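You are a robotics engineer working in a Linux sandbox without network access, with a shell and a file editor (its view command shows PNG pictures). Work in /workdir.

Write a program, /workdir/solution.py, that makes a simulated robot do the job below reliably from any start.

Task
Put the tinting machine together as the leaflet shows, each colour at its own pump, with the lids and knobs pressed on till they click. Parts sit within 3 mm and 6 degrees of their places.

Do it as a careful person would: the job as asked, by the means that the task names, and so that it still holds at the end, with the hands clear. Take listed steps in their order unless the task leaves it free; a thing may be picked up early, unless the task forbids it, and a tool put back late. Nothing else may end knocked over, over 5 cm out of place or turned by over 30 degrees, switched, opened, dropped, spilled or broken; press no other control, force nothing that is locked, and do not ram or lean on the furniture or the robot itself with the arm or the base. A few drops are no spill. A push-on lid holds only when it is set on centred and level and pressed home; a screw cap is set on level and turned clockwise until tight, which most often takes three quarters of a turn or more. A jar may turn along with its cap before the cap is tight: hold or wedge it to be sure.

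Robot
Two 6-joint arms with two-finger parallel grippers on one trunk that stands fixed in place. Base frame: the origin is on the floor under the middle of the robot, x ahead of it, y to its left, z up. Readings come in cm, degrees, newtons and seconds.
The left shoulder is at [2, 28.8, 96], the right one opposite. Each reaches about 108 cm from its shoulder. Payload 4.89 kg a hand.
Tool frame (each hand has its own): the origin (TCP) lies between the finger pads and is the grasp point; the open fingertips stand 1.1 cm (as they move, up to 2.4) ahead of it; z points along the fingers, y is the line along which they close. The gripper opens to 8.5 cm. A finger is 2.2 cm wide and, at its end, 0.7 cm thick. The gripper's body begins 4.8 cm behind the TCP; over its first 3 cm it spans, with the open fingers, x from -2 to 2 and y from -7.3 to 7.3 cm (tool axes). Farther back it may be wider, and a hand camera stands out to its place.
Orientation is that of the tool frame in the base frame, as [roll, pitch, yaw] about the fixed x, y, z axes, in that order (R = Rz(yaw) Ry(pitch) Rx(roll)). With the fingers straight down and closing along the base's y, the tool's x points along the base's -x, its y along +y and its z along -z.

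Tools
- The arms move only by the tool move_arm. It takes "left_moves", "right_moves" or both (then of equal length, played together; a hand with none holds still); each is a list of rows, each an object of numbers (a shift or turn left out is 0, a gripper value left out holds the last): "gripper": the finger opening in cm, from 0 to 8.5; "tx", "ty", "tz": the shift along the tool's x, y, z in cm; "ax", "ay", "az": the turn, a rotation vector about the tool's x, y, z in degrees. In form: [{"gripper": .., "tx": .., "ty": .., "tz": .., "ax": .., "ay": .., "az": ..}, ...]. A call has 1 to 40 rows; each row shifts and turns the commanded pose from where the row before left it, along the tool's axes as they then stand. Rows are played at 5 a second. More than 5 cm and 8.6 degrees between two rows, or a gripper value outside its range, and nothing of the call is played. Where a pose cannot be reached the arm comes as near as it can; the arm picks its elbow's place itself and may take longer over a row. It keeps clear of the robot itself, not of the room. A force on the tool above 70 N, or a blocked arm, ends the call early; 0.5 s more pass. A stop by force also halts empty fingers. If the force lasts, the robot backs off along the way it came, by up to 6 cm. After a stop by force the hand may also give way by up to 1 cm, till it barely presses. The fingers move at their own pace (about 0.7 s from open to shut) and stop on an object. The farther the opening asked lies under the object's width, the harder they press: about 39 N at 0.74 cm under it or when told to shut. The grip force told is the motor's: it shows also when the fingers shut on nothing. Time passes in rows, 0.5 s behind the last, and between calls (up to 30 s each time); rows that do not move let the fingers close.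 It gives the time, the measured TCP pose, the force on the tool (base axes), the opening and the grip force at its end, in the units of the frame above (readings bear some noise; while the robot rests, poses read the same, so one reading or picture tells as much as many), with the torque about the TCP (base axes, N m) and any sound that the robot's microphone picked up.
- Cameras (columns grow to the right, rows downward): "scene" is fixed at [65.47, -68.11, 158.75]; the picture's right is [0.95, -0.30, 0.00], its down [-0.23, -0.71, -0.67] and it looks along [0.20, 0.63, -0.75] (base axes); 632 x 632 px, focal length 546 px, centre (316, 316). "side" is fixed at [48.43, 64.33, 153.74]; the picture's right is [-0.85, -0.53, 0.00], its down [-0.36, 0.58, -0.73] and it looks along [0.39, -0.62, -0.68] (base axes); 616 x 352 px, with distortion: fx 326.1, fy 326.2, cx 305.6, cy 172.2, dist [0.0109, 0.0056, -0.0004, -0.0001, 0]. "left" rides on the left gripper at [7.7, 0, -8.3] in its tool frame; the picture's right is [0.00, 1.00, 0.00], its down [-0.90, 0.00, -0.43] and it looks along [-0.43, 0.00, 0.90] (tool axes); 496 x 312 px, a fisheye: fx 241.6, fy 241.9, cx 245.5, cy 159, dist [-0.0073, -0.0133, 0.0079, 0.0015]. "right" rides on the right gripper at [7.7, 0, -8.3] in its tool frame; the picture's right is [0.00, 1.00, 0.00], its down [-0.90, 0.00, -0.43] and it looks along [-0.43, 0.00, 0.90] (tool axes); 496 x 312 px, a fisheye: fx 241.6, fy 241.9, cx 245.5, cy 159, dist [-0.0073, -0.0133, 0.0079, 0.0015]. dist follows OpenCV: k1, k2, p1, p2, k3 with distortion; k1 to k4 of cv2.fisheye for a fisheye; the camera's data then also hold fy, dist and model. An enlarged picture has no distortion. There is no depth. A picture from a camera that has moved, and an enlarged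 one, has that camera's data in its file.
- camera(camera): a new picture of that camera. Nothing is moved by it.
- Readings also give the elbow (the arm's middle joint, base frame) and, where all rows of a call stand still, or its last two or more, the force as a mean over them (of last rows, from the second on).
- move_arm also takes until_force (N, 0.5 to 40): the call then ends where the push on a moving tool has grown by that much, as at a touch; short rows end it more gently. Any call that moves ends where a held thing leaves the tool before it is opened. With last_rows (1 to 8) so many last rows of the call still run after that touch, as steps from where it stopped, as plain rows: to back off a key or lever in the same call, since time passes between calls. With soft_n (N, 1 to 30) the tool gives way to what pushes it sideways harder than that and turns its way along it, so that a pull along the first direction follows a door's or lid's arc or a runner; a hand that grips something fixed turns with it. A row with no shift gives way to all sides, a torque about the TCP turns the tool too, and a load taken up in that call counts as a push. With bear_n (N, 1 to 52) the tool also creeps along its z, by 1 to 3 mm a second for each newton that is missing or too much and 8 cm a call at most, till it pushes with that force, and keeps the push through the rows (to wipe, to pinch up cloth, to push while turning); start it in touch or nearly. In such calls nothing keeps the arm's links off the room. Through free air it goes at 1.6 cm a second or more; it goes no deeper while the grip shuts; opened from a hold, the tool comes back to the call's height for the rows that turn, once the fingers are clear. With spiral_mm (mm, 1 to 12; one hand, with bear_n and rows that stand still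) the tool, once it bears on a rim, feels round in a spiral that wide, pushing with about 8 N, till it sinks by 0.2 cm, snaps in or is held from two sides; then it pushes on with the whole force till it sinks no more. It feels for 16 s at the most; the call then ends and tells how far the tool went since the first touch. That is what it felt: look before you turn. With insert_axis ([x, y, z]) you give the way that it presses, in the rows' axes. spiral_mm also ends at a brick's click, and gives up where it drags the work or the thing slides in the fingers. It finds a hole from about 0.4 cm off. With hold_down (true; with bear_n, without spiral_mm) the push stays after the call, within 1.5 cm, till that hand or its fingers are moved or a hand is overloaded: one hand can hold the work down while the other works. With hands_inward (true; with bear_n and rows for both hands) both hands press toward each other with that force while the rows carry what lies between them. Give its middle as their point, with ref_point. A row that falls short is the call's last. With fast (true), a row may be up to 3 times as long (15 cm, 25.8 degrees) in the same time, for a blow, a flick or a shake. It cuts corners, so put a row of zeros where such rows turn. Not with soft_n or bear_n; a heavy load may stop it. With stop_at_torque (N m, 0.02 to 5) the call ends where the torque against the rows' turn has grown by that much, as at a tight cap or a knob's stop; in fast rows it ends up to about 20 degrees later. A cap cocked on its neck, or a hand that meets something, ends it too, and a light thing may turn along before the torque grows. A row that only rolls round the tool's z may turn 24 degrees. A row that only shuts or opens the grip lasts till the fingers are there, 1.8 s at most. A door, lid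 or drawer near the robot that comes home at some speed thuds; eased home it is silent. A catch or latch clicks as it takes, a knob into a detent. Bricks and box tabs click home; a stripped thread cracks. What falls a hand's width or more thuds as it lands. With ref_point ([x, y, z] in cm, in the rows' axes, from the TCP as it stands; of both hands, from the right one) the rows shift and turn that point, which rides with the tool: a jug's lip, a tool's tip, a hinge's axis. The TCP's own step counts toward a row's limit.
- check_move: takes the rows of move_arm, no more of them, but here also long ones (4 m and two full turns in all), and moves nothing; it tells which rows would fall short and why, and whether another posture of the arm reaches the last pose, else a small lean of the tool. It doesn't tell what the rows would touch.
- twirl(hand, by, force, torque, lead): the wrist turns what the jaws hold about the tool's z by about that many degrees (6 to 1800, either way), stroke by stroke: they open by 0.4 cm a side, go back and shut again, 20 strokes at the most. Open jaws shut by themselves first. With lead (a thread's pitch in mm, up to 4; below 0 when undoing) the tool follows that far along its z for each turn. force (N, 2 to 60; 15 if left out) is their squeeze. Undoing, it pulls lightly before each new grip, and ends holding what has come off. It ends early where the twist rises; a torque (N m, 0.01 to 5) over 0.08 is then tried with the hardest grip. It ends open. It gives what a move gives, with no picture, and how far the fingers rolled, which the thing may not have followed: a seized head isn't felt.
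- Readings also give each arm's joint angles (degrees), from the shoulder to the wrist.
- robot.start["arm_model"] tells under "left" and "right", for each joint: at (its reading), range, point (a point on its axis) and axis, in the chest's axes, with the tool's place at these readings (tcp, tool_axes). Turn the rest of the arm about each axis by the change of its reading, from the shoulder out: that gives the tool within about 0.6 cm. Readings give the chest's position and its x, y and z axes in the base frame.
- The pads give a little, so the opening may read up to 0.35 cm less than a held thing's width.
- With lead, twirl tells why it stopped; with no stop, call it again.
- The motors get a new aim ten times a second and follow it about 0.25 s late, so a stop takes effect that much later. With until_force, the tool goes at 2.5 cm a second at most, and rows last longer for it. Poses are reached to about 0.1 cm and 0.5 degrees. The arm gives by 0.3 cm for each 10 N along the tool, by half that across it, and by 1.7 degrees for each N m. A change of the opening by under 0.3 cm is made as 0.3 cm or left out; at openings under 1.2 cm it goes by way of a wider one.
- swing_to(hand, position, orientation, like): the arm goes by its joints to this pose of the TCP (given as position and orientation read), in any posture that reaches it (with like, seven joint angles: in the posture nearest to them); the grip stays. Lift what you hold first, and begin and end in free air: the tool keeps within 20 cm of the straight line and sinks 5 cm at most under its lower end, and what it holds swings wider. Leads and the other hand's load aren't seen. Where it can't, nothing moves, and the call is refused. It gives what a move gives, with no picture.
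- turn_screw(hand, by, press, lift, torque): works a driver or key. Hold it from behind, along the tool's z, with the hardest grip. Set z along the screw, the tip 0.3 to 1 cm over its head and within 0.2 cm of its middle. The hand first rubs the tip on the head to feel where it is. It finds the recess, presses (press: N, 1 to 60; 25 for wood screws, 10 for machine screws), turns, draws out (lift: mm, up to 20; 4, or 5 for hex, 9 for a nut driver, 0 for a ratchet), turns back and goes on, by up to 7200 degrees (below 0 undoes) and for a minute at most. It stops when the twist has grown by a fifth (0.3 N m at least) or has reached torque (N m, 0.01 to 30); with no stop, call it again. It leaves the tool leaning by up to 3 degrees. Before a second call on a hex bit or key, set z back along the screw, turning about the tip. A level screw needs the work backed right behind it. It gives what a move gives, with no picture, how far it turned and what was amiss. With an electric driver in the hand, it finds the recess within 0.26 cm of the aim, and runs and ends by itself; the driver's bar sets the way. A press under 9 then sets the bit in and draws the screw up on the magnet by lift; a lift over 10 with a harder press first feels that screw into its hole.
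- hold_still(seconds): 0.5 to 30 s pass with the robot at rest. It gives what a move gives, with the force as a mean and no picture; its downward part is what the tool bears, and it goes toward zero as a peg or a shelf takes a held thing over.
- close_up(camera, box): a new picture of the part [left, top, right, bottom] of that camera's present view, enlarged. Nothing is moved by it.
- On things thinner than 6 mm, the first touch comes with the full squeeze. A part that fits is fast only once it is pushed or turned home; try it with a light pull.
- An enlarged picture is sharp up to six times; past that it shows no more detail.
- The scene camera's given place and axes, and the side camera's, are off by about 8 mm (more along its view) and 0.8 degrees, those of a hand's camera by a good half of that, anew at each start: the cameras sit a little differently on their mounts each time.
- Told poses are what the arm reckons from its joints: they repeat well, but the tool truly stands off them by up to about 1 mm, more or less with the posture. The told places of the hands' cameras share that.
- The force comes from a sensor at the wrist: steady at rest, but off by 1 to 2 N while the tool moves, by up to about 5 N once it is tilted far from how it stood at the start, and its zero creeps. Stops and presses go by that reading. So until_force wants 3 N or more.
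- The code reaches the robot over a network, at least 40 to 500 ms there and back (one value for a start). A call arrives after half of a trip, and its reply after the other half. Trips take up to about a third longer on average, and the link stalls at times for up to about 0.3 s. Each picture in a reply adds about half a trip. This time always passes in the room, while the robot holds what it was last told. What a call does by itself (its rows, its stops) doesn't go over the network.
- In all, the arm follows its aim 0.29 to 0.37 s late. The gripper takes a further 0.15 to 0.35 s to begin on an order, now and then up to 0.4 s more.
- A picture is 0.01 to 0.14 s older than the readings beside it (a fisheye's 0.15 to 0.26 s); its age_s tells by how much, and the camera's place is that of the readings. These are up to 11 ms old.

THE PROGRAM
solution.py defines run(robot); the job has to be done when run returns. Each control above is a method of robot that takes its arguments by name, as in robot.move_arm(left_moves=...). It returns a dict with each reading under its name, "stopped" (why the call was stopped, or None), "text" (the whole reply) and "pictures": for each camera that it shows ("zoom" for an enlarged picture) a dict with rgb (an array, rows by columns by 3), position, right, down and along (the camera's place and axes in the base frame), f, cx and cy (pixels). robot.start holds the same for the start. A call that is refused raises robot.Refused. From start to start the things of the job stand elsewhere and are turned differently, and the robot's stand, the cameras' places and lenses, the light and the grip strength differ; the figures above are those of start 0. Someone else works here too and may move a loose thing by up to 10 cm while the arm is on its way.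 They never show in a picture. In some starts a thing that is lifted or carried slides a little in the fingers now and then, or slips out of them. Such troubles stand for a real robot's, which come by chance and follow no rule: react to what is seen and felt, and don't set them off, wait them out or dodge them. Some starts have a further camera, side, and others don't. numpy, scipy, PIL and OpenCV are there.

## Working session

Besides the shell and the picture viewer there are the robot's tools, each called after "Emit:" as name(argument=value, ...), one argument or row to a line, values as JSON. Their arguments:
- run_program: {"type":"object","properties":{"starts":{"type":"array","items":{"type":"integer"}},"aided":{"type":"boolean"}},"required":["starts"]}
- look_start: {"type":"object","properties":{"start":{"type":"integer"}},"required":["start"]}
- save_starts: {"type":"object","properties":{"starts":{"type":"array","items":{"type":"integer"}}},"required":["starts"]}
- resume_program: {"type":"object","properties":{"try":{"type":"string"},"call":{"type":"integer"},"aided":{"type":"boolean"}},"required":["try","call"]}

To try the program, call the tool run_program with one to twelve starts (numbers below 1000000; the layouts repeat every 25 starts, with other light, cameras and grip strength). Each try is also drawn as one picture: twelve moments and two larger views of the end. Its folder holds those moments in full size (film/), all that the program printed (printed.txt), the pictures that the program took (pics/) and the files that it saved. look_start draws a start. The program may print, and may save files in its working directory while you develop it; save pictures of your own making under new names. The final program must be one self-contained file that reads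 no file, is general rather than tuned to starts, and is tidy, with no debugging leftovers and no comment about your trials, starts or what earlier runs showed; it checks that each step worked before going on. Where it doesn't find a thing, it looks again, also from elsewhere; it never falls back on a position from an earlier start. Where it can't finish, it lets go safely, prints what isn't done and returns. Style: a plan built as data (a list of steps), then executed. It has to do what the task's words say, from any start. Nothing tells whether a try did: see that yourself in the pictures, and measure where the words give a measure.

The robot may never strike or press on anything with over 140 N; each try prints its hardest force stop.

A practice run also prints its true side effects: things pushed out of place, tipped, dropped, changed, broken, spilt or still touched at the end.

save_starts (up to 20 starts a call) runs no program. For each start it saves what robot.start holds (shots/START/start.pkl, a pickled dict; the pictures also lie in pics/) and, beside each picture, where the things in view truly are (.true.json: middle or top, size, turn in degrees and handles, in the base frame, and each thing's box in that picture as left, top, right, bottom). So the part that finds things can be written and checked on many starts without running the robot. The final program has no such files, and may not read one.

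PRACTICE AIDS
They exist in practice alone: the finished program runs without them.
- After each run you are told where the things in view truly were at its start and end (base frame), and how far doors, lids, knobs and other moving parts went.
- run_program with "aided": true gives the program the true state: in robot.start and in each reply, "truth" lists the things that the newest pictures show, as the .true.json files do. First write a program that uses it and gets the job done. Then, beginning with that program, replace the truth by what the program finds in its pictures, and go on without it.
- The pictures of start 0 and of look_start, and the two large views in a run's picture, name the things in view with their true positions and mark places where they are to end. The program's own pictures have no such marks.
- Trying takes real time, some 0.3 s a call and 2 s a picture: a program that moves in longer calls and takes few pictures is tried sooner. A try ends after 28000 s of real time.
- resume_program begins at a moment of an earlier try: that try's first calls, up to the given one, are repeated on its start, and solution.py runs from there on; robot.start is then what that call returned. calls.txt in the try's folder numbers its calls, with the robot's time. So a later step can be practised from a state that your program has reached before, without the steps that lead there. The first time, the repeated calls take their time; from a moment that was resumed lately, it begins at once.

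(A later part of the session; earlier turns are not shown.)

```bash
cd /workdir; cat dev/p4_arm.py dev/trace.py
```

```text
# ------------------------------------------------------------------ arms

class Chain:
    """Closed-form kinematics of one arm, with lengths from the robot's own model."""

    def __init__(self, start, side):
        model, used = start["arm_model"][side], [0, 1, 3, 4, 5, 6]
        point, axis = np.array(model["point"])[used], np.array(model["axis"])[used]
        self.limits = np.array(model["range"])[used] + [5, -5]
        self.limits[2, 0] += 5
        self.limits[4] = 25, 155
        self.base = point[0] + start["chest position"]
        self.mirror = np.array([1.0, np.sign(axis[0, 2]), 1.0])
        self.upper, self.fore = (np.linalg.norm(np.cross(point[k + 1] - point[k], axis[1])) for k in (1, 2))
        self.offsets = np.abs((point[1:5] - point[0]) @ axis[1])
        self.wrist = abs((point[5] - point[4]) @ axis[4])
        self.tool = np.linalg.norm(np.cross(np.array(model["tcp"]) - point[4], axis[4]))

    def _links(self, q):
        q = np.radians(np.moveaxis(q, -1, 0))[..., None]
        out = heading(np.degrees(q[0, ..., 0]))
        across = np.cross(UP, out)

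        def way(a):
            return out * np.sin(a) + UP * np.cos(a)

        pitch = q[1] + q[2] - q[3] + np.pi / 2
        elbow = self.upper * way(q[1])
        wrist = elbow + self.fore * way(q[1] + q[2])
        z = np.cos(q[4]) * across + np.sin(q[4]) * way(pitch + np.pi / 2)
        x = -way(pitch) * np.cos(q[5]) - np.cross(z, way(pitch)) * np.sin(q[5])
        return across, elbow, wrist, way(pitch), x, z

    def pose(self, q):
        across, _, wrist, link, x, z = self._links(q)
        tcp = wrist + self.offsets[3] * across + self.wrist * link + self.tool * z
        return frame(self.base + tcp * self.mirror, axes_from(z * self.mirror, x * self.mirror))

    def balls(self, q):
        """Centres and radii of balls that fill the forearm and the wrist."""
        across, elbow, wrist, link, _, z = self._links(q)
        second = wrist + self.offsets[3] * across
        third = second + self.wrist * link
        centres = [elbow + t * (wrist - elbow) for t in np.linspace(0.1, 1, 9)]
        centres += [wrist + t * across for t in (-2, 3, 8)] + [second + t * link for t in (-2, 1.5, 5)]
        centres += [third + t * z for t in (-2.5, 1, 4.5, 8, 11.5)]
        return self.base + np.stack(centres, -2) * self.mirror, np.array([5.0] * 15 + [4.4] * 5)

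    def joints(self, pose):
        """Joint angles for poses, and whether they lie well inside the arm's ranges."""
        x, z = pose[..., :3, 0] * self.mirror, pose[..., :3, 2] * self.mirror
        centre = (pose[..., :3, 3] - self.base) * self.mirror - self.tool * z
        span = np.maximum(np.hypot(centre[..., 0], centre[..., 1]), self.offsets[3])
        q0 = np.arctan2(centre[..., 1], centre[..., 0]) - np.arcsin(self.offsets[3] / span)
        out = heading(np.degrees(q0))
        q4 = np.arccos(np.clip(np.sum(z * np.cross(UP, out), -1), -1, 1))
        pitch = np.arctan2(np.sum(z * out, -1), z[..., 2]) % (2 * np.pi) - np.pi / 2
        link = out * np.sin(pitch)[..., None] + UP * np.cos(pitch)[..., None]
        wrist = centre - self.wrist * link
        r, h = np.sum(wrist * out, -1), wrist[..., 2]
        bend = (r * r + h * h - self.upper ** 2 - self.fore ** 2) / (2 * self.upper * self.fore)
        q2 = np.arccos(np.clip(bend, -1, 1))
        q1 = np.arctan2(r, h) - np.arctan2(self.fore * np.sin(q2), self.upper + self.fore * np.cos(q2))
        q5 = np.arctan2(-np.sum(x * np.cross(z, link), -1), -np.sum(x * link, -1))
        q = np.degrees(np.stack([q0, q1, q2, q1 + q2 + np.pi / 2 - pitch, q4, q5], -1))
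        return q, np.all((q > self.limits[:, 0]) & (q < self.limits[:, 1]), -1)

    def strain(self, q):
        """A cost for joint angles near the ends of their ranges; a stretched elbow counts most."""
        margin = np.maximum(np.minimum(q - self.limits[:, 0], self.limits[:, 1] - q), 0)
        return 4 * np.exp(-margin / [4, 4, 9, 4, 4, 6]).sum(-1) + (q[..., 5] / 150) ** 2

    def sweep(self, a, b):
        """Poses from a (left out) to b with the joints turning evenly, one row apart."""
        qa, qb = self.joints(a)[0], self.joints(b)[0]
        for count in itertools.count(1):
            poses = self.pose(np.linspace(qa, qb, count + 1))
            steps = inverse(poses[:-1]) @ poses[1:]
            if (np.linalg.norm(steps[:, :3, 3], axis=1).max() < 4.5 and np.abs(qb - qa).max() < 12 * count
                    and np.linalg.norm(turn_vector(steps[:, :3, :3]), axis=1).max() < 8):
                poses[-1] = b
                return poses[1:]



@functools.cache
def hand_points(width):
    """Points over the gripper's surface in the tool frame, and how far each should stay from things."""
    half, tip = width / 2, fingertip(width)
    finger = [(half, tip), (half, tip - 3.8), (half + 1.35, tip - 3.8), (half + 0.8, tip)]
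    knuckle = [(half + 1.35, tip - 3.8), (min(half + 0.2, 3), tip - 4.4), (2, -10), (4.4, -10), (6.3 + width / 8, -7),
               (half + 3.1, tip - 4.6)]
    sides = [frame(axes=turn(UP * a)) for a in (90, -90)]
    groups = ([Prism(finger, 1.1, "", side) for side in sides],
              [Prism(knuckle, 1.9, "", side) for side in sides]
              + [box((-2, 2), (-3.8, 3.8), (-8, -4.8)), box((-5.3, 3.8), (-2.6, 2.6), (-12, -8)),
                 box((3.8, 9.4), (-2.4, 2.4), (-11.4, -8))])
    fingers, body = (np.concatenate([np.r_[s.vertices, s.points[::skip], s.skin(spacing)[0]] for s in solids])
                     for solids, skip, spacing in zip(groups, (1, 2), (0.8, 1.8)))
    return np.r_[fingers, body], np.r_[np.full(len(fingers), 0.1), np.full(len(body), 0.6)]


PLAY = 1.6    # how much wider than a part the fingers open


class Hand:
    """Drives one arm and takes pictures with its camera."""

    def __init__(self, robot, side, sounds):
        self.robot, self.side, self.sounds = robot, side, sounds
        self.chain, self.camera = Chain(robot.start, side), Camera()
        self.holding = self.held_width = None
        self.held = self.taken = None    # the held part's pose in the tool frame: now, and as it was gripped
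        self.note(robot.start)

    def note(self, reply):
        axes = Rotation.from_euler("xyz", reply[self.side + "_orientation"], degrees=True).as_matrix()
        self.pose = frame(reply[self.side + "_position"], axes)
        self.width = min(reply[self.side + "_gripper_width"], 8.5)
        self.force = np.array(reply[self.side + "_contact_force"])
        self.stopped = reply.get("stopped")
        self.sounds.append(reply.get("heard"))
        if self.holding:
            self.holding.pose = self.pose @ self.held

    def play(self, poses, grip=None, rest=2, **options):
        """Goes through the poses, which lie one row apart. Returns whether it got to the end."""
        path = np.concatenate([self.pose[None], poses])
        rows = [dict(zip(("tx", "ty", "tz", "ax", "ay", "az"), np.r_[step[:3, 3], turn_vector(step[:3, :3])].tolist()))
                for step in inverse(path[:-1]) @ path[1:]] + [{} for _ in range(rest)]
        if grip is not None:
            rows[0]["gripper"] = float(np.clip(grip, 0, 8.5))
        for first in range(0, len(rows), 40):
            self.note(self.robot.move_arm(**{self.side + "_moves": rows[first:first + 40]}, **options))
            if self.stopped:
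                return False
        return True

    def slide(self, goal, step=2.0, **options):
        """Goes straight to a pose, by so many cm a row."""
        distance, angle = gap(self.pose, goal)
        arrived = self.play(straight(self.pose, goal, int(max(distance / step, angle / 5)) + 1), **options)
        if self.lost():
            raise Trouble("the part slipped out")
        return arrived

    def settle(self, goal):
        """Takes out what is left of the way to a pose close by."""
        for _ in range(3):
            distance, angle = gap(self.pose, goal)
            if distance < 0.055 and angle < 0.6:
                return
            self.slide(goal, 1.0)

    def feel(self, goal, force, step=0.15):
        """Goes straight to a pose until something is in the way. Returns whether it got there."""
        return self.slide(goal, step, until_force=force)

    def grip(self, width):
        self.play(np.empty((0, 4, 4)), grip=width, rest=1)

    def take(self, part, width):
        """Shuts the fingers on a part, which centres it between them."""
        self.grip(max(width - 1, 0))
        if not -0.4 < self.width - width < 0.35:
            self.grip(width + PLAY)
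            raise Trouble("the fingers missed the part")
        pose = inverse(self.pose) @ part.pose
        grip = pose[:3, 3] + pose[:3, 2] * np.dot(np.array([0, 0, 1.5]) - pose[:3, 3], pose[:3, 2])
        axes = axes_from(pose[:3, 2] * [1, 0, 1], pose[:3, 0])
        self.held = self.taken = frame(grip * [1, 0, 1] - axes @ apply(inverse(pose), grip), axes)
        self.holding, self.held_width = part, self.width

    def let_go(self):
        self.holding = None
        self.grip(self.held_width + PLAY)

    def lost(self):
        return bool(self.holding) and (self.width < self.held_width - 0.45 or "left the tool" in str(self.stopped))

    def tool_for(self, goal, tool):
        """The pose nearest to `tool` that has the held part's axis and foot as in `goal`."""
        now = tool @ self.held
        swing = turn(unit(np.cross(now[:3, 2], goal[:3, 2])) * angle_between(now[:3, 2], goal[:3, 2]))
        return frame(goal[:3, 3], swing @ now[:3, :3]) @ inverse(self.held)

    def picture(self, target, half_angle):
        """An enlarged picture about a point."""
        x, y, z = apply(inverse(self.pose @ self.camera.pose), target)
        lens = self.robot.start["pictures"][self.side]
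        size, half = np.array(lens["rgb"].shape[1::-1]), lens["f"] * np.radians(half_angle) * np.array([1, 0.75])
        middle = np.array([lens["cx"], lens["cy"]]) + lens["f"] * np.arctan2(np.hypot(x, y), z) * unit([x, y])
        middle = np.clip(middle, half / 2, size - half / 2)
        corners = np.r_[np.maximum(middle - half, 0), np.minimum(middle + half, size)].astype(int).tolist()
        reply = self.robot.close_up(camera=self.side, box=corners)
        return View(reply["pictures"]["zoom"], self.pose, self.width, self.camera)

    def viewpoints(self, eye, target, azimuth, lean):
        """Poses within reach that have the camera near a place and the target in clear view, best first."""
        back, swing, more = (grid.ravel() for grid in np.meshgrid(
            np.arange(0, 40, 1.5), np.arange(-60, 61, 15), np.arange(-10, 36, 5)))
        axes = leaning(azimuth + swing, lean + more)
        eyes = eye + back[:, None] * unit((self.chain.base - eye) * [1, 1, 0])
        poses = frame(eyes - axes @ self.camera.pose[:3, 3], axes)
        aside = angle_between(target - eyes, axes @ [-0.17, 0, 1])
        cost = back + 0.06 * np.abs(swing) + 0.15 * np.abs(more) + 0.4 * np.maximum(aside - 12, 0)
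        order = np.argsort(cost)
        return poses[order[self.chain.joints(poses)[1][order]]]


# ---- dev tracing
import pickle,time,traceback,resource
np.set_printoptions(precision=2,suppress=True,linewidth=200)
LOG=[]; TXT=open('trace.txt','w'); JOB=[]; T0=time.time(); CLOCK=[0]; TRUTH=[None]; LAST=[None]
def say(*a): print(f'{CLOCK[0]:6.1f}',*a,file=TXT,flush=True)
def nm(p): return f'{p.colour} {p.kind.name}'.strip()
def err(p,pose=None):
    pose=p.pose if pose is None else pose
    if not TRUTH[0] or pose is None: return ''
    k=p.kind.name; c=apply(pose,p.shape.middle); tr=[x for x in TRUTH[0] if k in x['name'] and p.colour in x['name'] and not(k=='canister' and 'lid' in x['name'])]
    if not tr: return 'not in truth'
    x=min(tr,key=lambda x:np.linalg.norm(c-x['centre'])); return f"err {c-x['centre']} tilt {angle_between(pose[:3,2],UP):.1f}/{x['tilt']}"
def lk(l): return f'e{l.edges:.2f} p{l.paint:.2f} ev{l.evidence:.0f}'
import os,random
FAULTS=os.path.exists('/workdir/dev/FAULTS') and eval(open('/workdir/dev/FAULTS').read()); DROP=[None,0]
def fault(f,k):
    side='left' if 'left_moves' in k else 'right'; h=JOB[0].hands[SIDES.index(side)]; rows=k[side+'_moves']
    names=[x.name for x in traceback.extract_stack()]
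    if h.holding and DROP[0] and DROP[0] in names and 'free_hands' not in names and len(rows)>3 and 'bear_n' not in k:
        n=random.randint(1,len(rows)-1) if DROP[0]!='thread' else 1; say('  INJECT drop in',DROP[0],nm(h.holding),'row',n,'of',len(rows)); DROP[0]=None; DROP[1]+=1
        f(**{side+'_moves':rows[:n]+[dict(gripper=min(h.held_width+1.0,8.5))]})
        rep=f(**{side+'_moves':[dict(gripper=max(h.held_width-1,0))]}); rep['stopped']='the held thing left the tool (injected)'; return rep
    return f(**k)
def arm_fault(s,m):
    DROP[0]=random.choice(FAULTS['where']) if FAULTS and DROP[1]<FAULTS['most'] and random.random()<FAULTS['p'] else None
class Spy:
    def __init__(s,r): s.r=r
    def __getattr__(s,n):
        f=getattr(s.r,n)
        if n in('start','Refused'): return f
        def g(**k):
            rep=fault(f,k) if FAULTS and n=='move_arm' else f(**k); LAST[0]=rep; CLOCK[0]=rep.get('clock',CLOCK[0])
            if n=='close_up': TRUTH[0]=rep.get('truth')
            if rep.get('stopped') or rep.get('heard'):
                h='left' if 'left_moves' in k else 'right'
                say('      ',n,{a:b for a,b in k.items() if 'moves' not in a},'STOP',str(rep.get('stopped'))[:70],'heard',rep.get('heard'),'F',rep.get(h+'_contact_force'),'at',rep.get(h+'_position'))
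            return rep
        return g
_pic=Hand.picture
def _p(self,target,half):
    v=_pic(self,target,half); b=JOB[0].bench; v.n=len(LOG)
    LOG.append(dict(rgb=cv2.imencode('.png',v.rgb)[1],f=v.f,cx=v.centre[0]+.5,cy=v.centre[1]+.5,cam=self.side,tool=self.pose.copy(),width=self.width,tag=traceback.extract_stack()[-2].name,truth=TRUTH[0],
        things=[None if t.pose is None else t.pose.copy() for t in [b.machine,b.tray]+b.parts],stations=[p.station for p in b.parts],holding=self.holding and b.parts.index(self.holding),campose=self.camera.pose,white=self.camera.white)); return v
Hand.picture=_p
def wrap(cls,name,before=None,after=None):
    f=getattr(cls,name)
    def g(self,*a,**k):
        m=before(self,*a,**k) if before else None
        r=f(self,*a,**k)
        if after: after(self,r,m,*a,**k)
        return r
    setattr(cls,name,g)
wrap(Job,'__init__',after=lambda s,r,m,*a:JOB.append(s))
wrap(Job,'survey',after=lambda s,r,m:say('survey M',s.bench.machine.pose[:3,3],'missing',[nm(p) for p in s.bench.parts if p.pose is None],'doubt',sum(p.doubt for p in s.bench.parts)))
wrap(Job,'locate',before=lambda s,p:say('  locate',nm(p),p.pose is not None and p.middle),after=lambda s,r,m,p:say('   located',p.middle,err(p),'pic',len(LOG)-1))
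wrap(Job,'search_seats',after=lambda s,r,m,p:r and say('   FOUND IN SEAT',nm(p)))
wrap(Job,'search_everywhere',before=lambda s:say('  SEARCH EVERYWHERE',[nm(p) for p in s.bench.parts if p.pose is None]))
def _pick(s,m):
    arm_fault(s,m)
    h=inverse(m.pick)@m.part.pose
    say('pick',nm(m.part),m.part.middle.round(1),f't{angle_between(m.part.pose[:3,2],UP):.0f}',m.hand.side,f'cost {m.cost:.1f} w{m.width} th{np.degrees(np.arctan2(-h[0,2],-h[2,2])):.0f} lean{angle_between(m.pick[:3,2],-UP):.0f} station',m.station)
wrap(Job,'pick',before=_pick)
wrap(Job,'sight_part',before=lambda s,h,p:p.middle,after=lambda s,r,m,h,p:say('   hover',lk(r),'moved',p.middle-m,err(p),'pic',len(LOG)-1))
wrap(Hand,'take',after=lambda s,r,m,p,w:say('   width',s.width,'F',s.force))
wrap(Job,'sight_hold',before=lambda s,h,v:h.holding.pose.copy(),after=lambda s,r,m,h,v:say('   hold',lk(r),'foot moved',h.holding.pose[:3,3]-m[:3,3],f'swung {angle_between(m[:3,2],h.holding.pose[:3,2]):.1f}',err(h.holding),'pic',v.n))
wrap(Job,'sight_seat',before=lambda s,h,v,x:h.holding.kind.seat_pose(s.bench.machine.pose,x),after=lambda s,r,m,h,v,x:say('   seat moved',r[0][:3,3]-m[:3,3],'aside',r[1][:2],'Me %.2f'%likeness(s.bench.machine.shape,s.bench.machine.pose,[v],s.bench.near(s.bench.machine.middle,15,s.bench.machine,s.bench.tray)).edges))
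wrap(Job,'thread',after=lambda s,r,m,h,t,a,**k:say(f'   short {h.pose[2,3]-t[2,3]:.2f}',r,k,'F',h.force,'lateral',(h.pose[:2,3]-t[:2,3])))
wrap(Job,'press',after=lambda s,r,m,h,p:say('   pressed'))
wrap(Job,'set_down',after=lambda s,r,m,mv:say('   set down',mv.goal[:3,3],f't{angle_between(mv.goal[:3,2],UP):.0f}'))
def _seated(s,r,m,p,vs):
    o=s.bench.near(p.middle,15,p,s.bench.tray); pose=fit(p.shape,p.pose,vs,COARSE[1:],(0.12,0.12,0.5,2,2,10),o)
    say('   mounted',nm(p),r,lk(likeness(p.shape,pose,vs,o)),'off',pose[:3,3]-p.pose[:3,3],f'tilt {angle_between(pose[:3,2],UP):.1f}',err(p),'pic',len(LOG)-1)
wrap(Job,'seated',after=_seated)
wrap(Job,'inspect',before=lambda s:say('INSPECT'))
wrap(Job,'free_hands',before=lambda s:say('  free hands',[(h.side,h.holding and nm(h.holding),h.width) for h in s.hands]))
_next=Planner.next_move; FLIPS=dict(random.choice(FAULTS['flips'])) if FAULTS and 'flips' in FAULTS else {}
def _nm(s,wanted):
    p=wanted[0][0]; t=FLIPS.get(p.kind.name)
    if t and sum(q.done for q in s.bench.parts if q.kind is p.kind)==1:
        del FLIPS[p.kind.name]
        m=cheapest(join(s.site(h,p,p.pose),s.site(h,p,pose),99) for h in s.hands for pose in s.rest_poses(p,h,[t]))
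        say('  INJECT flip',nm(p),t,m.cost)
        if m.part: return m
    return _next(s,wanted)
Planner.next_move=_nm
_run=run; _print=print; TROUBLES=[]
def print(*a,**k):
    if k: _print(*a,**k)
    else: say('TROUBLE',*a); TROUBLES.append(a)
def run(robot):
    try: _run(Spy(robot))
    except Exception: say(traceback.format_exc()); _print('CRASH',traceback.format_exc()[-300:])
    finally:
        pickle.dump(LOG,open('log.pkl','wb')); _print('done',sum(p.done for p in JOB[0].bench.parts),'troubles',len(TROUBLES),'pics',len(LOG),f'real {time.time()-T0:.0f}s cpu {time.process_time():.0f}s mem {resource.getrusage(0).ru_maxrss//1024}')
```

```bash
cd /workdir; cat dev/p3_view.py dev/p5_find.py; awk 'length>120{print FILENAME":"FNR": "length}' dev/p*.py
```

```text
# ------------------------------------------------------------------ pictures

def fingertip(width):
    """How far the fingertips stand ahead of the TCP at this opening."""
    return np.sqrt(32.6 - (width / 2 - 0.51) ** 2) - 3.21


def hand_solids(width):
    """Fingers, knuckles and palm in the tool frame, a little oversize: what blocks the hand's camera."""
    half, tip, solids = width / 2, fingertip(width), [box((-2.1, 2.1), (-4.2, 4.2), (-10, -4.7))]
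    for sign in (-1, 1):
        solids.append(box((-1.2, 1.2), sorted([sign * (half + 0.02), sign * (half + 1.4)]), (tip - 4, tip + 0.15)))
        solids.append(box((-2, 2), sorted([sign * min(half, 1.5), sign * (half + 3.8)]), (-8, tip - 3.8)))
    return solids


def ramp(x, zero, one):
    return np.clip((x - zero) / (one - zero), 0, 1)


PAINTS = COLOURS + ("white", "grey", "black", "steel", "wood")


def paint_maps(rgb, white):
    """For each paint, how well each pixel fits it, from 0 to 1."""
    red, green, blue = np.moveaxis(rgb * (150 / white).astype(np.float32) + 8, -1, 0)
    redness, blueness, light = np.log(red / green), np.log(blue / green), np.maximum(np.maximum(red, green), blue)
    warmth = redness - blueness
    neutral = ramp(warmth, 0.42, 0.26) * ramp(warmth, -0.45, -0.25)
    return dict(
        red=ramp(redness, 0.33, 0.55), yellow=ramp(redness + blueness, -0.22, -0.45), blue=ramp(warmth, -0.15, -0.4),
        white=neutral * ramp(light, 45, 80) * ramp(warmth, -0.35, -0.15), grey=neutral * ramp(warmth, 0.35, 0.1),
        black=np.maximum(neutral * ramp(light, 140, 75), ramp(light, 40, 25)), steel=neutral,
        wood=ramp(warmth, 0.2, 0.35) * ramp(redness, 0.55, 0.38) * ramp(blueness, -0.8, -0.55))


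class Camera:
    """A hand's fisheye: where it sits on the tool, and how white looks to it."""
    NOMINAL = frame([7.7, 0, -8.3], axes_from([-0.431, 0, 0.902], [0, 1, 0]))

    def __init__(self):
        self.pose, self.white = self.NOMINAL, np.array([150.0, 145.0, 138.0])


class View:
    """An undistorted picture from a hand's camera."""

    def __init__(self, picture, tool, width, camera):
        self.rgb, self.tool, self.camera = picture["rgb"], tool, camera
        self.f, self.centre = picture["f"], np.array([picture["cx"], picture["cy"]]) - 0.5
        self.size = np.array(self.rgb.shape[1::-1])
        self.fingers, self.blurred = hand_solids(width), {}

    @property
    def pose(self):
        return self.tool @ self.camera.pose

    def project(self, points):
        p = (points - self.pose[:3, 3]) @ self.pose[:3, :3]
        return self.centre + self.f * p[..., :2] / np.maximum(p[..., 2:], 0.1)

    def rays(self, pixels):
        p = (np.asarray(pixels, float) - self.centre) / self.f
        return np.concatenate([p, np.ones_like(p[..., :1])], -1) @ self.pose[:3, :3].T

    def shows(self, points, others=()):
        """Whether points lie in the picture, and behind neither the fingers nor the other things."""
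        pixels, eye = self.project(points), self.pose[:3, 3]
        shown = np.all((pixels > 3) & (pixels < self.size - 4), -1)
        for solids, pose in [(self.fingers, self.tool)] + [([o.shape], o.pose) for o in others]:
            back = inverse(pose)
            for solid in solids:
                shown[shown] = ~solid.hides(apply(back, points[shown]), apply(back, eye))
        return shown

    def colours(self, pixels, level=0):
        """The picture's colours at pixels of any array shape; each level doubles the blur."""
        if level not in self.blurred:
            self.blurred[level] = cv2.GaussianBlur(self.rgb * np.uint16(256), (0, 0), 0.8 * 2 ** level)
        flat = pixels.reshape(-1, 2).astype(np.float32)
        padded = np.resize(flat, (len(flat) // 1024 + 1, 1024, 2))
        values = cv2.remap(self.blurred[level], padded, None, cv2.INTER_LINEAR, borderMode=cv2.BORDER_REPLICATE)
        return values.reshape(-1, 3)[:len(flat)].reshape(pixels.shape[:-1] + (3,)) / np.float32(256)

    def paints(self, pixels):
        return paint_maps(self.colours(pixels), self.camera.white)

    def free(self, things):
        """A mask of the pixels that show neither the fingers nor these things."""
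        mask = np.ones(self.rgb.shape[:2], np.float32)
        for solids, pose in [(self.fingers, self.tool)] + [(t.shape.solids, t.pose) for t in things]:
            for solid in solids:
                pixels = self.project(apply(pose, solid.corners())).clip(-2e4, 2e4)
                cv2.fillConvexPoly(mask, cv2.convexHull(np.round(pixels).astype(np.int32)), 0)
        return mask


@dataclass
class Match:
    """How the edges in a picture lie against those of a model."""
    points: np.ndarray    # in the base frame
    pull: np.ndarray      # unit direction across the edge and the line of sight
    offset: np.ndarray    # how far along it the picture's edge lies, in cm
    weight: np.ndarray
    strong: np.ndarray
    noise: np.ndarray     # the uncertainty of the offset, in cm

    def normal_equations(self, *frames):
        """For a small shift and turn (radians) of the model in the axes of each of the frames."""
        jacobian = np.hstack([column @ about[:3, :3] for about in frames
                              for column in (self.pull, np.cross(self.points - about[:3, 3], self.pull))])
        weight = self.weight * np.where(self.strong, 1, 0.5) / self.noise ** 2 / np.sqrt(len(self.weight) + 20)
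        return jacobian.T @ (jacobian * weight[:, None]), jacobian.T @ (weight * self.offset)


def match(view, shape, pose, reach, others=()):
    """Looks for each visible edge of the model within about `reach` cm of where it should be."""
    eye = view.pose[:3, 3]
    lines = shape.lines(apply(inverse(pose), eye))
    lines = lines[view.shows(apply(pose, lines.points + 0.03 * lines.out), others)]
    points, along, out = apply(pose, lines.points), lines.along @ pose[:3, :3].T, lines.out @ pose[:3, :3].T
    if len(points) < 8:
        return None
    pull = unit(np.cross(along, points - eye))
    pull *= np.where(np.sum(pull * out, 1) < 0, -1, 1)[:, None]
    pixels = view.project(points)
    tangent = unit(view.project(points + 0.01 * along) - pixels)
    normal = tangent[:, ::-1] * [1, -1]
    scale = np.sum((view.project(points + 0.01 * pull) - pixels) * normal, 1) / 0.01
    normal, scale = normal * np.sign(scale)[:, None], np.abs(scale) + 1e-6
    sigma = max(reach * np.median(scale), 1.0)
    level = int(np.clip(np.floor(np.log2(max(sigma / 3, np.median(scale) / 45))), 0, 3))
    stride, count = 2 ** level, int(2.5 * sigma / 2 ** level) + 3
    steps = np.arange(-count, count + 1.0) * stride
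    line = pixels[:, None] + steps[:, None] * normal[:, None]
    strips = [view.colours(line + k * stride * tangent[:, None], level) for k in (-1.5, 0, 1.5)]
    profile = sum(strips) / 3
    light = profile.mean(2)[:, 1:-1] + 30
    across = np.linalg.norm(profile[:, 2:] - profile[:, :-2], axis=2) / light
    askew = np.linalg.norm(strips[2] - strips[0], axis=2)[:, 2:-2] / light[:, 1:-1] / 1.5
    a, b, c = across[:, :-2], across[:, 1:-1], across[:, 2:]
    place = steps[2:-2] + stride * np.clip(0.5 * (a - c) / np.minimum(a - 2 * b + c, -1e-6), -0.5, 0.5)
    strength = np.where((b > a) & (b >= c), b * b / (b * b + 0.12 ** 2 + 4 * askew ** 2), 0)
    for name in set(lines.paint) - {""}:
        rows = lines.paint == name
        strength[rows] *= 0.35 + 0.65 * view.paints(line[rows, :-4])[name]
    vote = strength * np.exp(-0.5 * (place / sigma) ** 2)
    sharp = vote ** 2
    return Match(points, pull, (sharp * place).sum(1) / (sharp.sum(1) + 1e-9) / scale, vote.max(1),
                 lines.strong, np.hypot(0.35 / scale, 0.15 * reach))


def nudged(pose, step):
    return pose @ frame(step[:3], turn(np.degrees(step[3:])))


def departure(pose, prior):
    offset = inverse(prior) @ pose
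    return np.r_[offset[:3, 3], np.radians(turn_vector(offset[:3, :3]))]


def fit(shape, pose, views, reaches, spread, others=(), pivot=None):
    """Moves a model onto the pictures' edges. `spread` says how far it may go, in cm and degrees,
    along and about the axes of the pivot, which is the model's middle unless given."""
    prior = pivot = pose @ frame(shape.middle) if pivot is None else pivot
    offset, stiffness = inverse(pivot) @ pose, np.r_[spread[:3], np.radians(spread[3:])] ** -2.0
    for reach in reaches:
        matrix, pull = np.diag(stiffness), -stiffness * departure(pivot, prior)
        for found in filter(None, (match(view, shape, pivot @ offset, reach, others) for view in views)):
            h, g = found.normal_equations(pivot)
            matrix, pull = matrix + h, pull + g
        pivot = nudged(pivot, np.linalg.solve(matrix, pull))
    return pivot @ offset


USUAL_SHARE = {"white": 0.5, "grey": 0.97}    # shade and sheen hide the rest of a paint


@dataclass
class Likeness:
    edges: float       # share of the model's outline that the pictures show
    paint: float       # share of its skin that has the right paint
    evidence: float    # length of edge explained, to tell rival poses apart
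    length: float      # length of edge looked for

    @property
    def score(self):
        return self.edges * self.paint ** 2

    @property
    def merit(self):
        return self.evidence * self.paint ** 2


def likeness(shape, place, views, others=()):
    """How well the pictures bear out a model at this pose; each picture may be a little off."""
    edges, paints = [np.zeros(5)], {name: [[0.5]] for name in set(shape.paints) - {""}}
    evidence, length = 0.0, 5.0
    for view in views:
        pose = fit(shape, place, [view], [0.13], [0.03] * 3 + [0.01] * 3, others)
        found = match(view, shape, pose, 0.07, others)
        if found:
            edges.append(found.weight[found.strong])
            worth = np.where(found.strong, 1, 0.4)
            evidence, length = evidence + worth @ (found.weight - 0.2), length + worth.sum()
            eye = apply(inverse(pose), view.pose[:3, 3])
            facing = np.sum(unit(eye - shape.skin) * shape.normals, 1) > 0.4
            facing &= ~shape.hides(shape.skin + 0.03 * shape.normals, eye)
            points = apply(pose, shape.skin)
            facing &= view.shows(points, others)
            for name, samples in paints.items():
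                samples.append(view.paints(view.project(points[facing & (shape.paints == name)]))[name])
    shares = [min(np.concatenate(samples).mean() / USUAL_SHARE.get(name, 0.7), 1) for name, samples in paints.items()]
    return Likeness(np.concatenate(edges).mean(), np.prod(shares) ** (1 / len(shares)), evidence, length)


# ------------------------------------------------------------------ finding things

@dataclass(eq=False)
class Thing:
    shape: Shape
    kind: Kind = None
    colour: str = ""
    pose: np.ndarray = None    # None while its place is not known
    last: np.ndarray = None    # where it was before that
    missed: np.ndarray = 0     # where a hand that came for it did not see it
    doubt: bool = False        # it needs a close look before it is gripped
    station: float = None      # where on the machine it is mounted
    done: bool = False         # it has been seen in its seat

    @property
    def middle(self):
        return apply(self.pose, self.shape.middle)

    def forget(self):
        if self.pose is not None:
            self.last, self.pose = self.pose, None

    def unmount(self):
        self.station, self.done, self.doubt = None, False, True

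    def distance(self, points):
        return self.shape.distance(apply(inverse(self.pose), points))


class Volume:
    """What several pictures say about each cell of a block of space: its paints, and level edges through it."""
    FINE = 3

    def __init__(self, views, low, high, cell, known=()):
        self.low, self.cell = np.array(low, float), cell
        nx, ny, nz = np.ceil((np.array(high) - low) / cell).astype(int)
        self.names = [*PAINTS, "cos", "sin"]
        sums = np.zeros((nz, nx, ny, len(self.names) + 1), np.float32)
        for view in views:
            corner, layers = self.ground_map(view, known)
            eye = view.pose[:3, 3]
            for k in range(nz):
                scale = (eye[2] - low[2]) / max(eye[2] - low[2] - k * cell, 1.0)
                x, y = (eye[:2] + (self.low[:2] - eye[:2]) * scale - corner) / cell
                sums[k] += cv2.warpAffine(layers, np.array([[scale, 0, y], [0, scale, x]]), (ny, nx),
                                          flags=cv2.INTER_LINEAR | cv2.WARP_INVERSE_MAP)
        seen = sums[..., -1]
        self.layers = {name: sums[..., k] / (seen + 0.05) for k, name in enumerate(self.names)}
        for name in self.names[:-2]:
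            self.layers[name] = np.exp(self.layers[name]) * np.minimum(seen, 1)

    def ground_map(self, view, known):
        """The picture laid out on the block's floor, as weighted layers, and the place of its first cell."""
        eye, fine = view.pose[:3, 3], self.cell / self.FINE
        rays = view.rays(view.size * np.array([[0, 0], [0, 1], [1, 0], [1, 1]]))
        spots = eye[:2] + rays[:, :2] * ((eye[2] - self.low[2]) / np.maximum(-rays[:, 2:], 0.6))
        corner, counts = spots.min(0), np.ceil(np.ptp(spots, axis=0) / self.cell).astype(int)
        origin = np.r_[corner - fine * (self.FINE - 1) / 2, self.low[2]]
        lens = np.array([[view.f, 0, view.centre[0]], [0, view.f, view.centre[1]], [0, 0, 1]])
        to_pixels = lens @ view.pose[:3, :3].T @ np.c_[[0, fine, 0], [fine, 0, 0], origin - eye]
        rgb, free = (cv2.warpPerspective(image, to_pixels, tuple(counts[::-1] * self.FINE),
                                         flags=cv2.INTER_LINEAR | cv2.WARP_INVERSE_MAP)
                     for image in (cv2.GaussianBlur(np.float32(view.rgb), (0, 0), 0.8), view.free(known)))
        gx, gy = np.gradient(rgb, axis=(0, 1)) / (rgb.mean(2, keepdims=True) + 30)
        xx, yy, xy = (gx * gx).sum(2), (gy * gy).sum(2), (gx * gy).sum(2)
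        edges = [cv2.GaussianBlur(e / (xx + yy + 0.06 ** 2), (0, 0), 1.2) for e in (xx - yy, 2 * xy)]
        paints = paint_maps(rgb, view.camera.white)
        layers = [np.log(0.1 + 0.9 * paints[name]) for name in PAINTS] + edges + [free]
        layers = np.stack([layer * (free > 0.99) for layer in layers], -1).astype(np.float32)
        return corner, layers.reshape(counts[0], self.FINE, counts[1], self.FINE, -1).mean((1, 3))

    def template(self, shape, axes):
        """Terms (layer, points, weights) whose sum tells how well the shape, so turned, fits at a place."""
        points, normals = shape.skin @ axes.T, shape.normals @ axes.T
        halo = points + normals * np.where(normals[:, 2:] > 0.7, 4, 2) * self.cell
        inside = normals[:, 2] > -0.7
        around = inside & (shape.distance(halo @ axes) > 1.5 * self.cell)
        terms = []
        for name in set(shape.paints[inside]) - {""}:
            for places, chosen, sign in ((points, inside, 1), (halo, around, -1)):
                places = places[chosen & (shape.paints == name)]
                terms.append((name, places, np.full(len(places), sign / chosen.sum())))
        lines = shape.lines(axes.T @ [0.5, 0.3, 60])
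        lines = lines[lines.strong & (np.abs(lines.along @ axes[2]) < 0.7)]
        x, y = unit((lines.along @ axes.T)[:, :2]).T
        return terms + [(name, lines.points @ axes.T, weights / len(x))
                        for name, weights in (("cos", y * y - x * x), ("sin", -2 * x * y))]

    def summed(self, name, points, weights, floors):
        """The weighted sum of a layer over these points, for every shift of them across the lowest levels."""
        layer = self.layers[name]
        total = np.zeros((floors,) + layer.shape[1:], np.float32)
        for at, weight in zip(np.round(points / self.cell).astype(int)[:, [2, 0, 1]], np.float32(weights)):
            low, high = np.maximum(-at, 0), np.minimum(layer.shape - at, total.shape)
            if np.all(high > low):
                total[tuple(map(slice, low, high))] += weight * layer[tuple(map(slice, low + at, high + at))]
        return total

    def search(self, shape, turns, floors, count, least=-np.inf):
        """The best poses of a shape that rests, in one of these turns, on one of the lowest levels."""
        found = []
        for axes in turns:
            corners = shape.corners @ axes.T
            origin = np.r_[(axes @ shape.middle)[:2], corners[:, 2].min()]
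            score, scarcest = 0, 1
            for name, points, weights in self.template(shape, axes):
                term = self.summed(name, points - origin, weights, floors)
                score = score + term
                if name in PAINTS and weights.sum() > 0.2:
                    scarcest = np.minimum(scarcest, term / weights.sum())
            score -= 0.3 * ramp(scarcest, 0.33, 0.15)
            best = score.max(0)
            peaks = np.argwhere(best == cv2.dilate(best, np.ones((7, 7))))
            for i, j in peaks[np.argsort(-best[tuple(peaks.T)])[:count]]:
                place = self.low + self.cell * np.array([i, j, score[:, i, j].argmax()])
                found.append((best[i, j], frame(place - origin, axes)))
        kept = []
        for score, pose in sorted(found, key=lambda row: -row[0]):
            if len(kept) < count and score > least and all(
                    np.linalg.norm(apply(pose, shape.middle) - apply(other, shape.middle)) > 4 * self.cell
                    or angle_between(pose[:3, 2], other[:3, 2]) > 50 for _, other in kept):
                kept.append((score, pose))
        return kept


def calibrate(cameras, machine, views):
    """Finds the cameras' true places on the hands together with the machine's pose, and how white looks to them."""
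    prior = machine.pose
    stiffness = np.r_[3, 3, 2, np.radians([0.25, 0.6, 10]), [0.5, 0.5, 0.8, *np.radians([0.6] * 3)] * 2] ** -2.0
    for reach in (0.8, 0.6, 0.6, 0.5, 0.4, 0.3, 0.3, 0.2, 0.2, 0.15, 0.1, 0.07, 0.05, 0.05):
        matrix = np.diag(stiffness)
        pull = stiffness * np.concatenate(
            [-departure(machine.pose, prior)] + [departure(camera.pose, Camera.NOMINAL) for camera in cameras])
        for view in views:
            found, block = match(view, machine.shape, machine.pose, reach), 6 + 6 * cameras.index(view.camera)
            if found:
                h, g = found.normal_equations(machine.pose, view.pose)
                rows = np.r_[:6, block:block + 6]
                matrix[np.ix_(rows, rows)] += h
                pull[rows] += g
        steps = np.linalg.solve(matrix, pull).reshape(3, 6)
        machine.pose = nudged(machine.pose, steps[0])
        for camera, step in zip(cameras, steps[1:]):
            camera.pose = nudged(camera.pose, -step)
    deck = apply(machine.pose, [(x, y, DECK + 0.1) for x in (-12.8, -4.5, 4.5, 12.8) for y in (-1.5, 0, 1.5, 3, 4.5)])
    for camera in cameras:
        camera.white = np.median(np.concatenate([view.colours(view.project(deck[view.shows(deck, [machine])]), 1)
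                                                 for view in views if view.camera is camera]), 0)


def views_of(pose, shape, views, others):
    """The few views that show most of a thing, largest."""
    points = apply(pose, shape.corners[::5])
    shares = [view.shows(points, others).mean() for view in views]
    sizes = [share ** 3 * view.f / np.linalg.norm(view.pose[:3, 3] - pose[:3, 3]) for share, view in zip(shares, views)]
    return [views[k] for k in np.argsort(sizes)[::-1][:4] if shares[k] > 0.4]
dev/p2_shapes.py:268: 122
dev/p2_shapes.py:276: 139
dev/p2_shapes.py:280: 134
dev/p2_shapes.py:283: 129
dev/p6_bench.py:78: 123
dev/p6_bench.py:103: 122
dev/p8_job.py:161: 121
```

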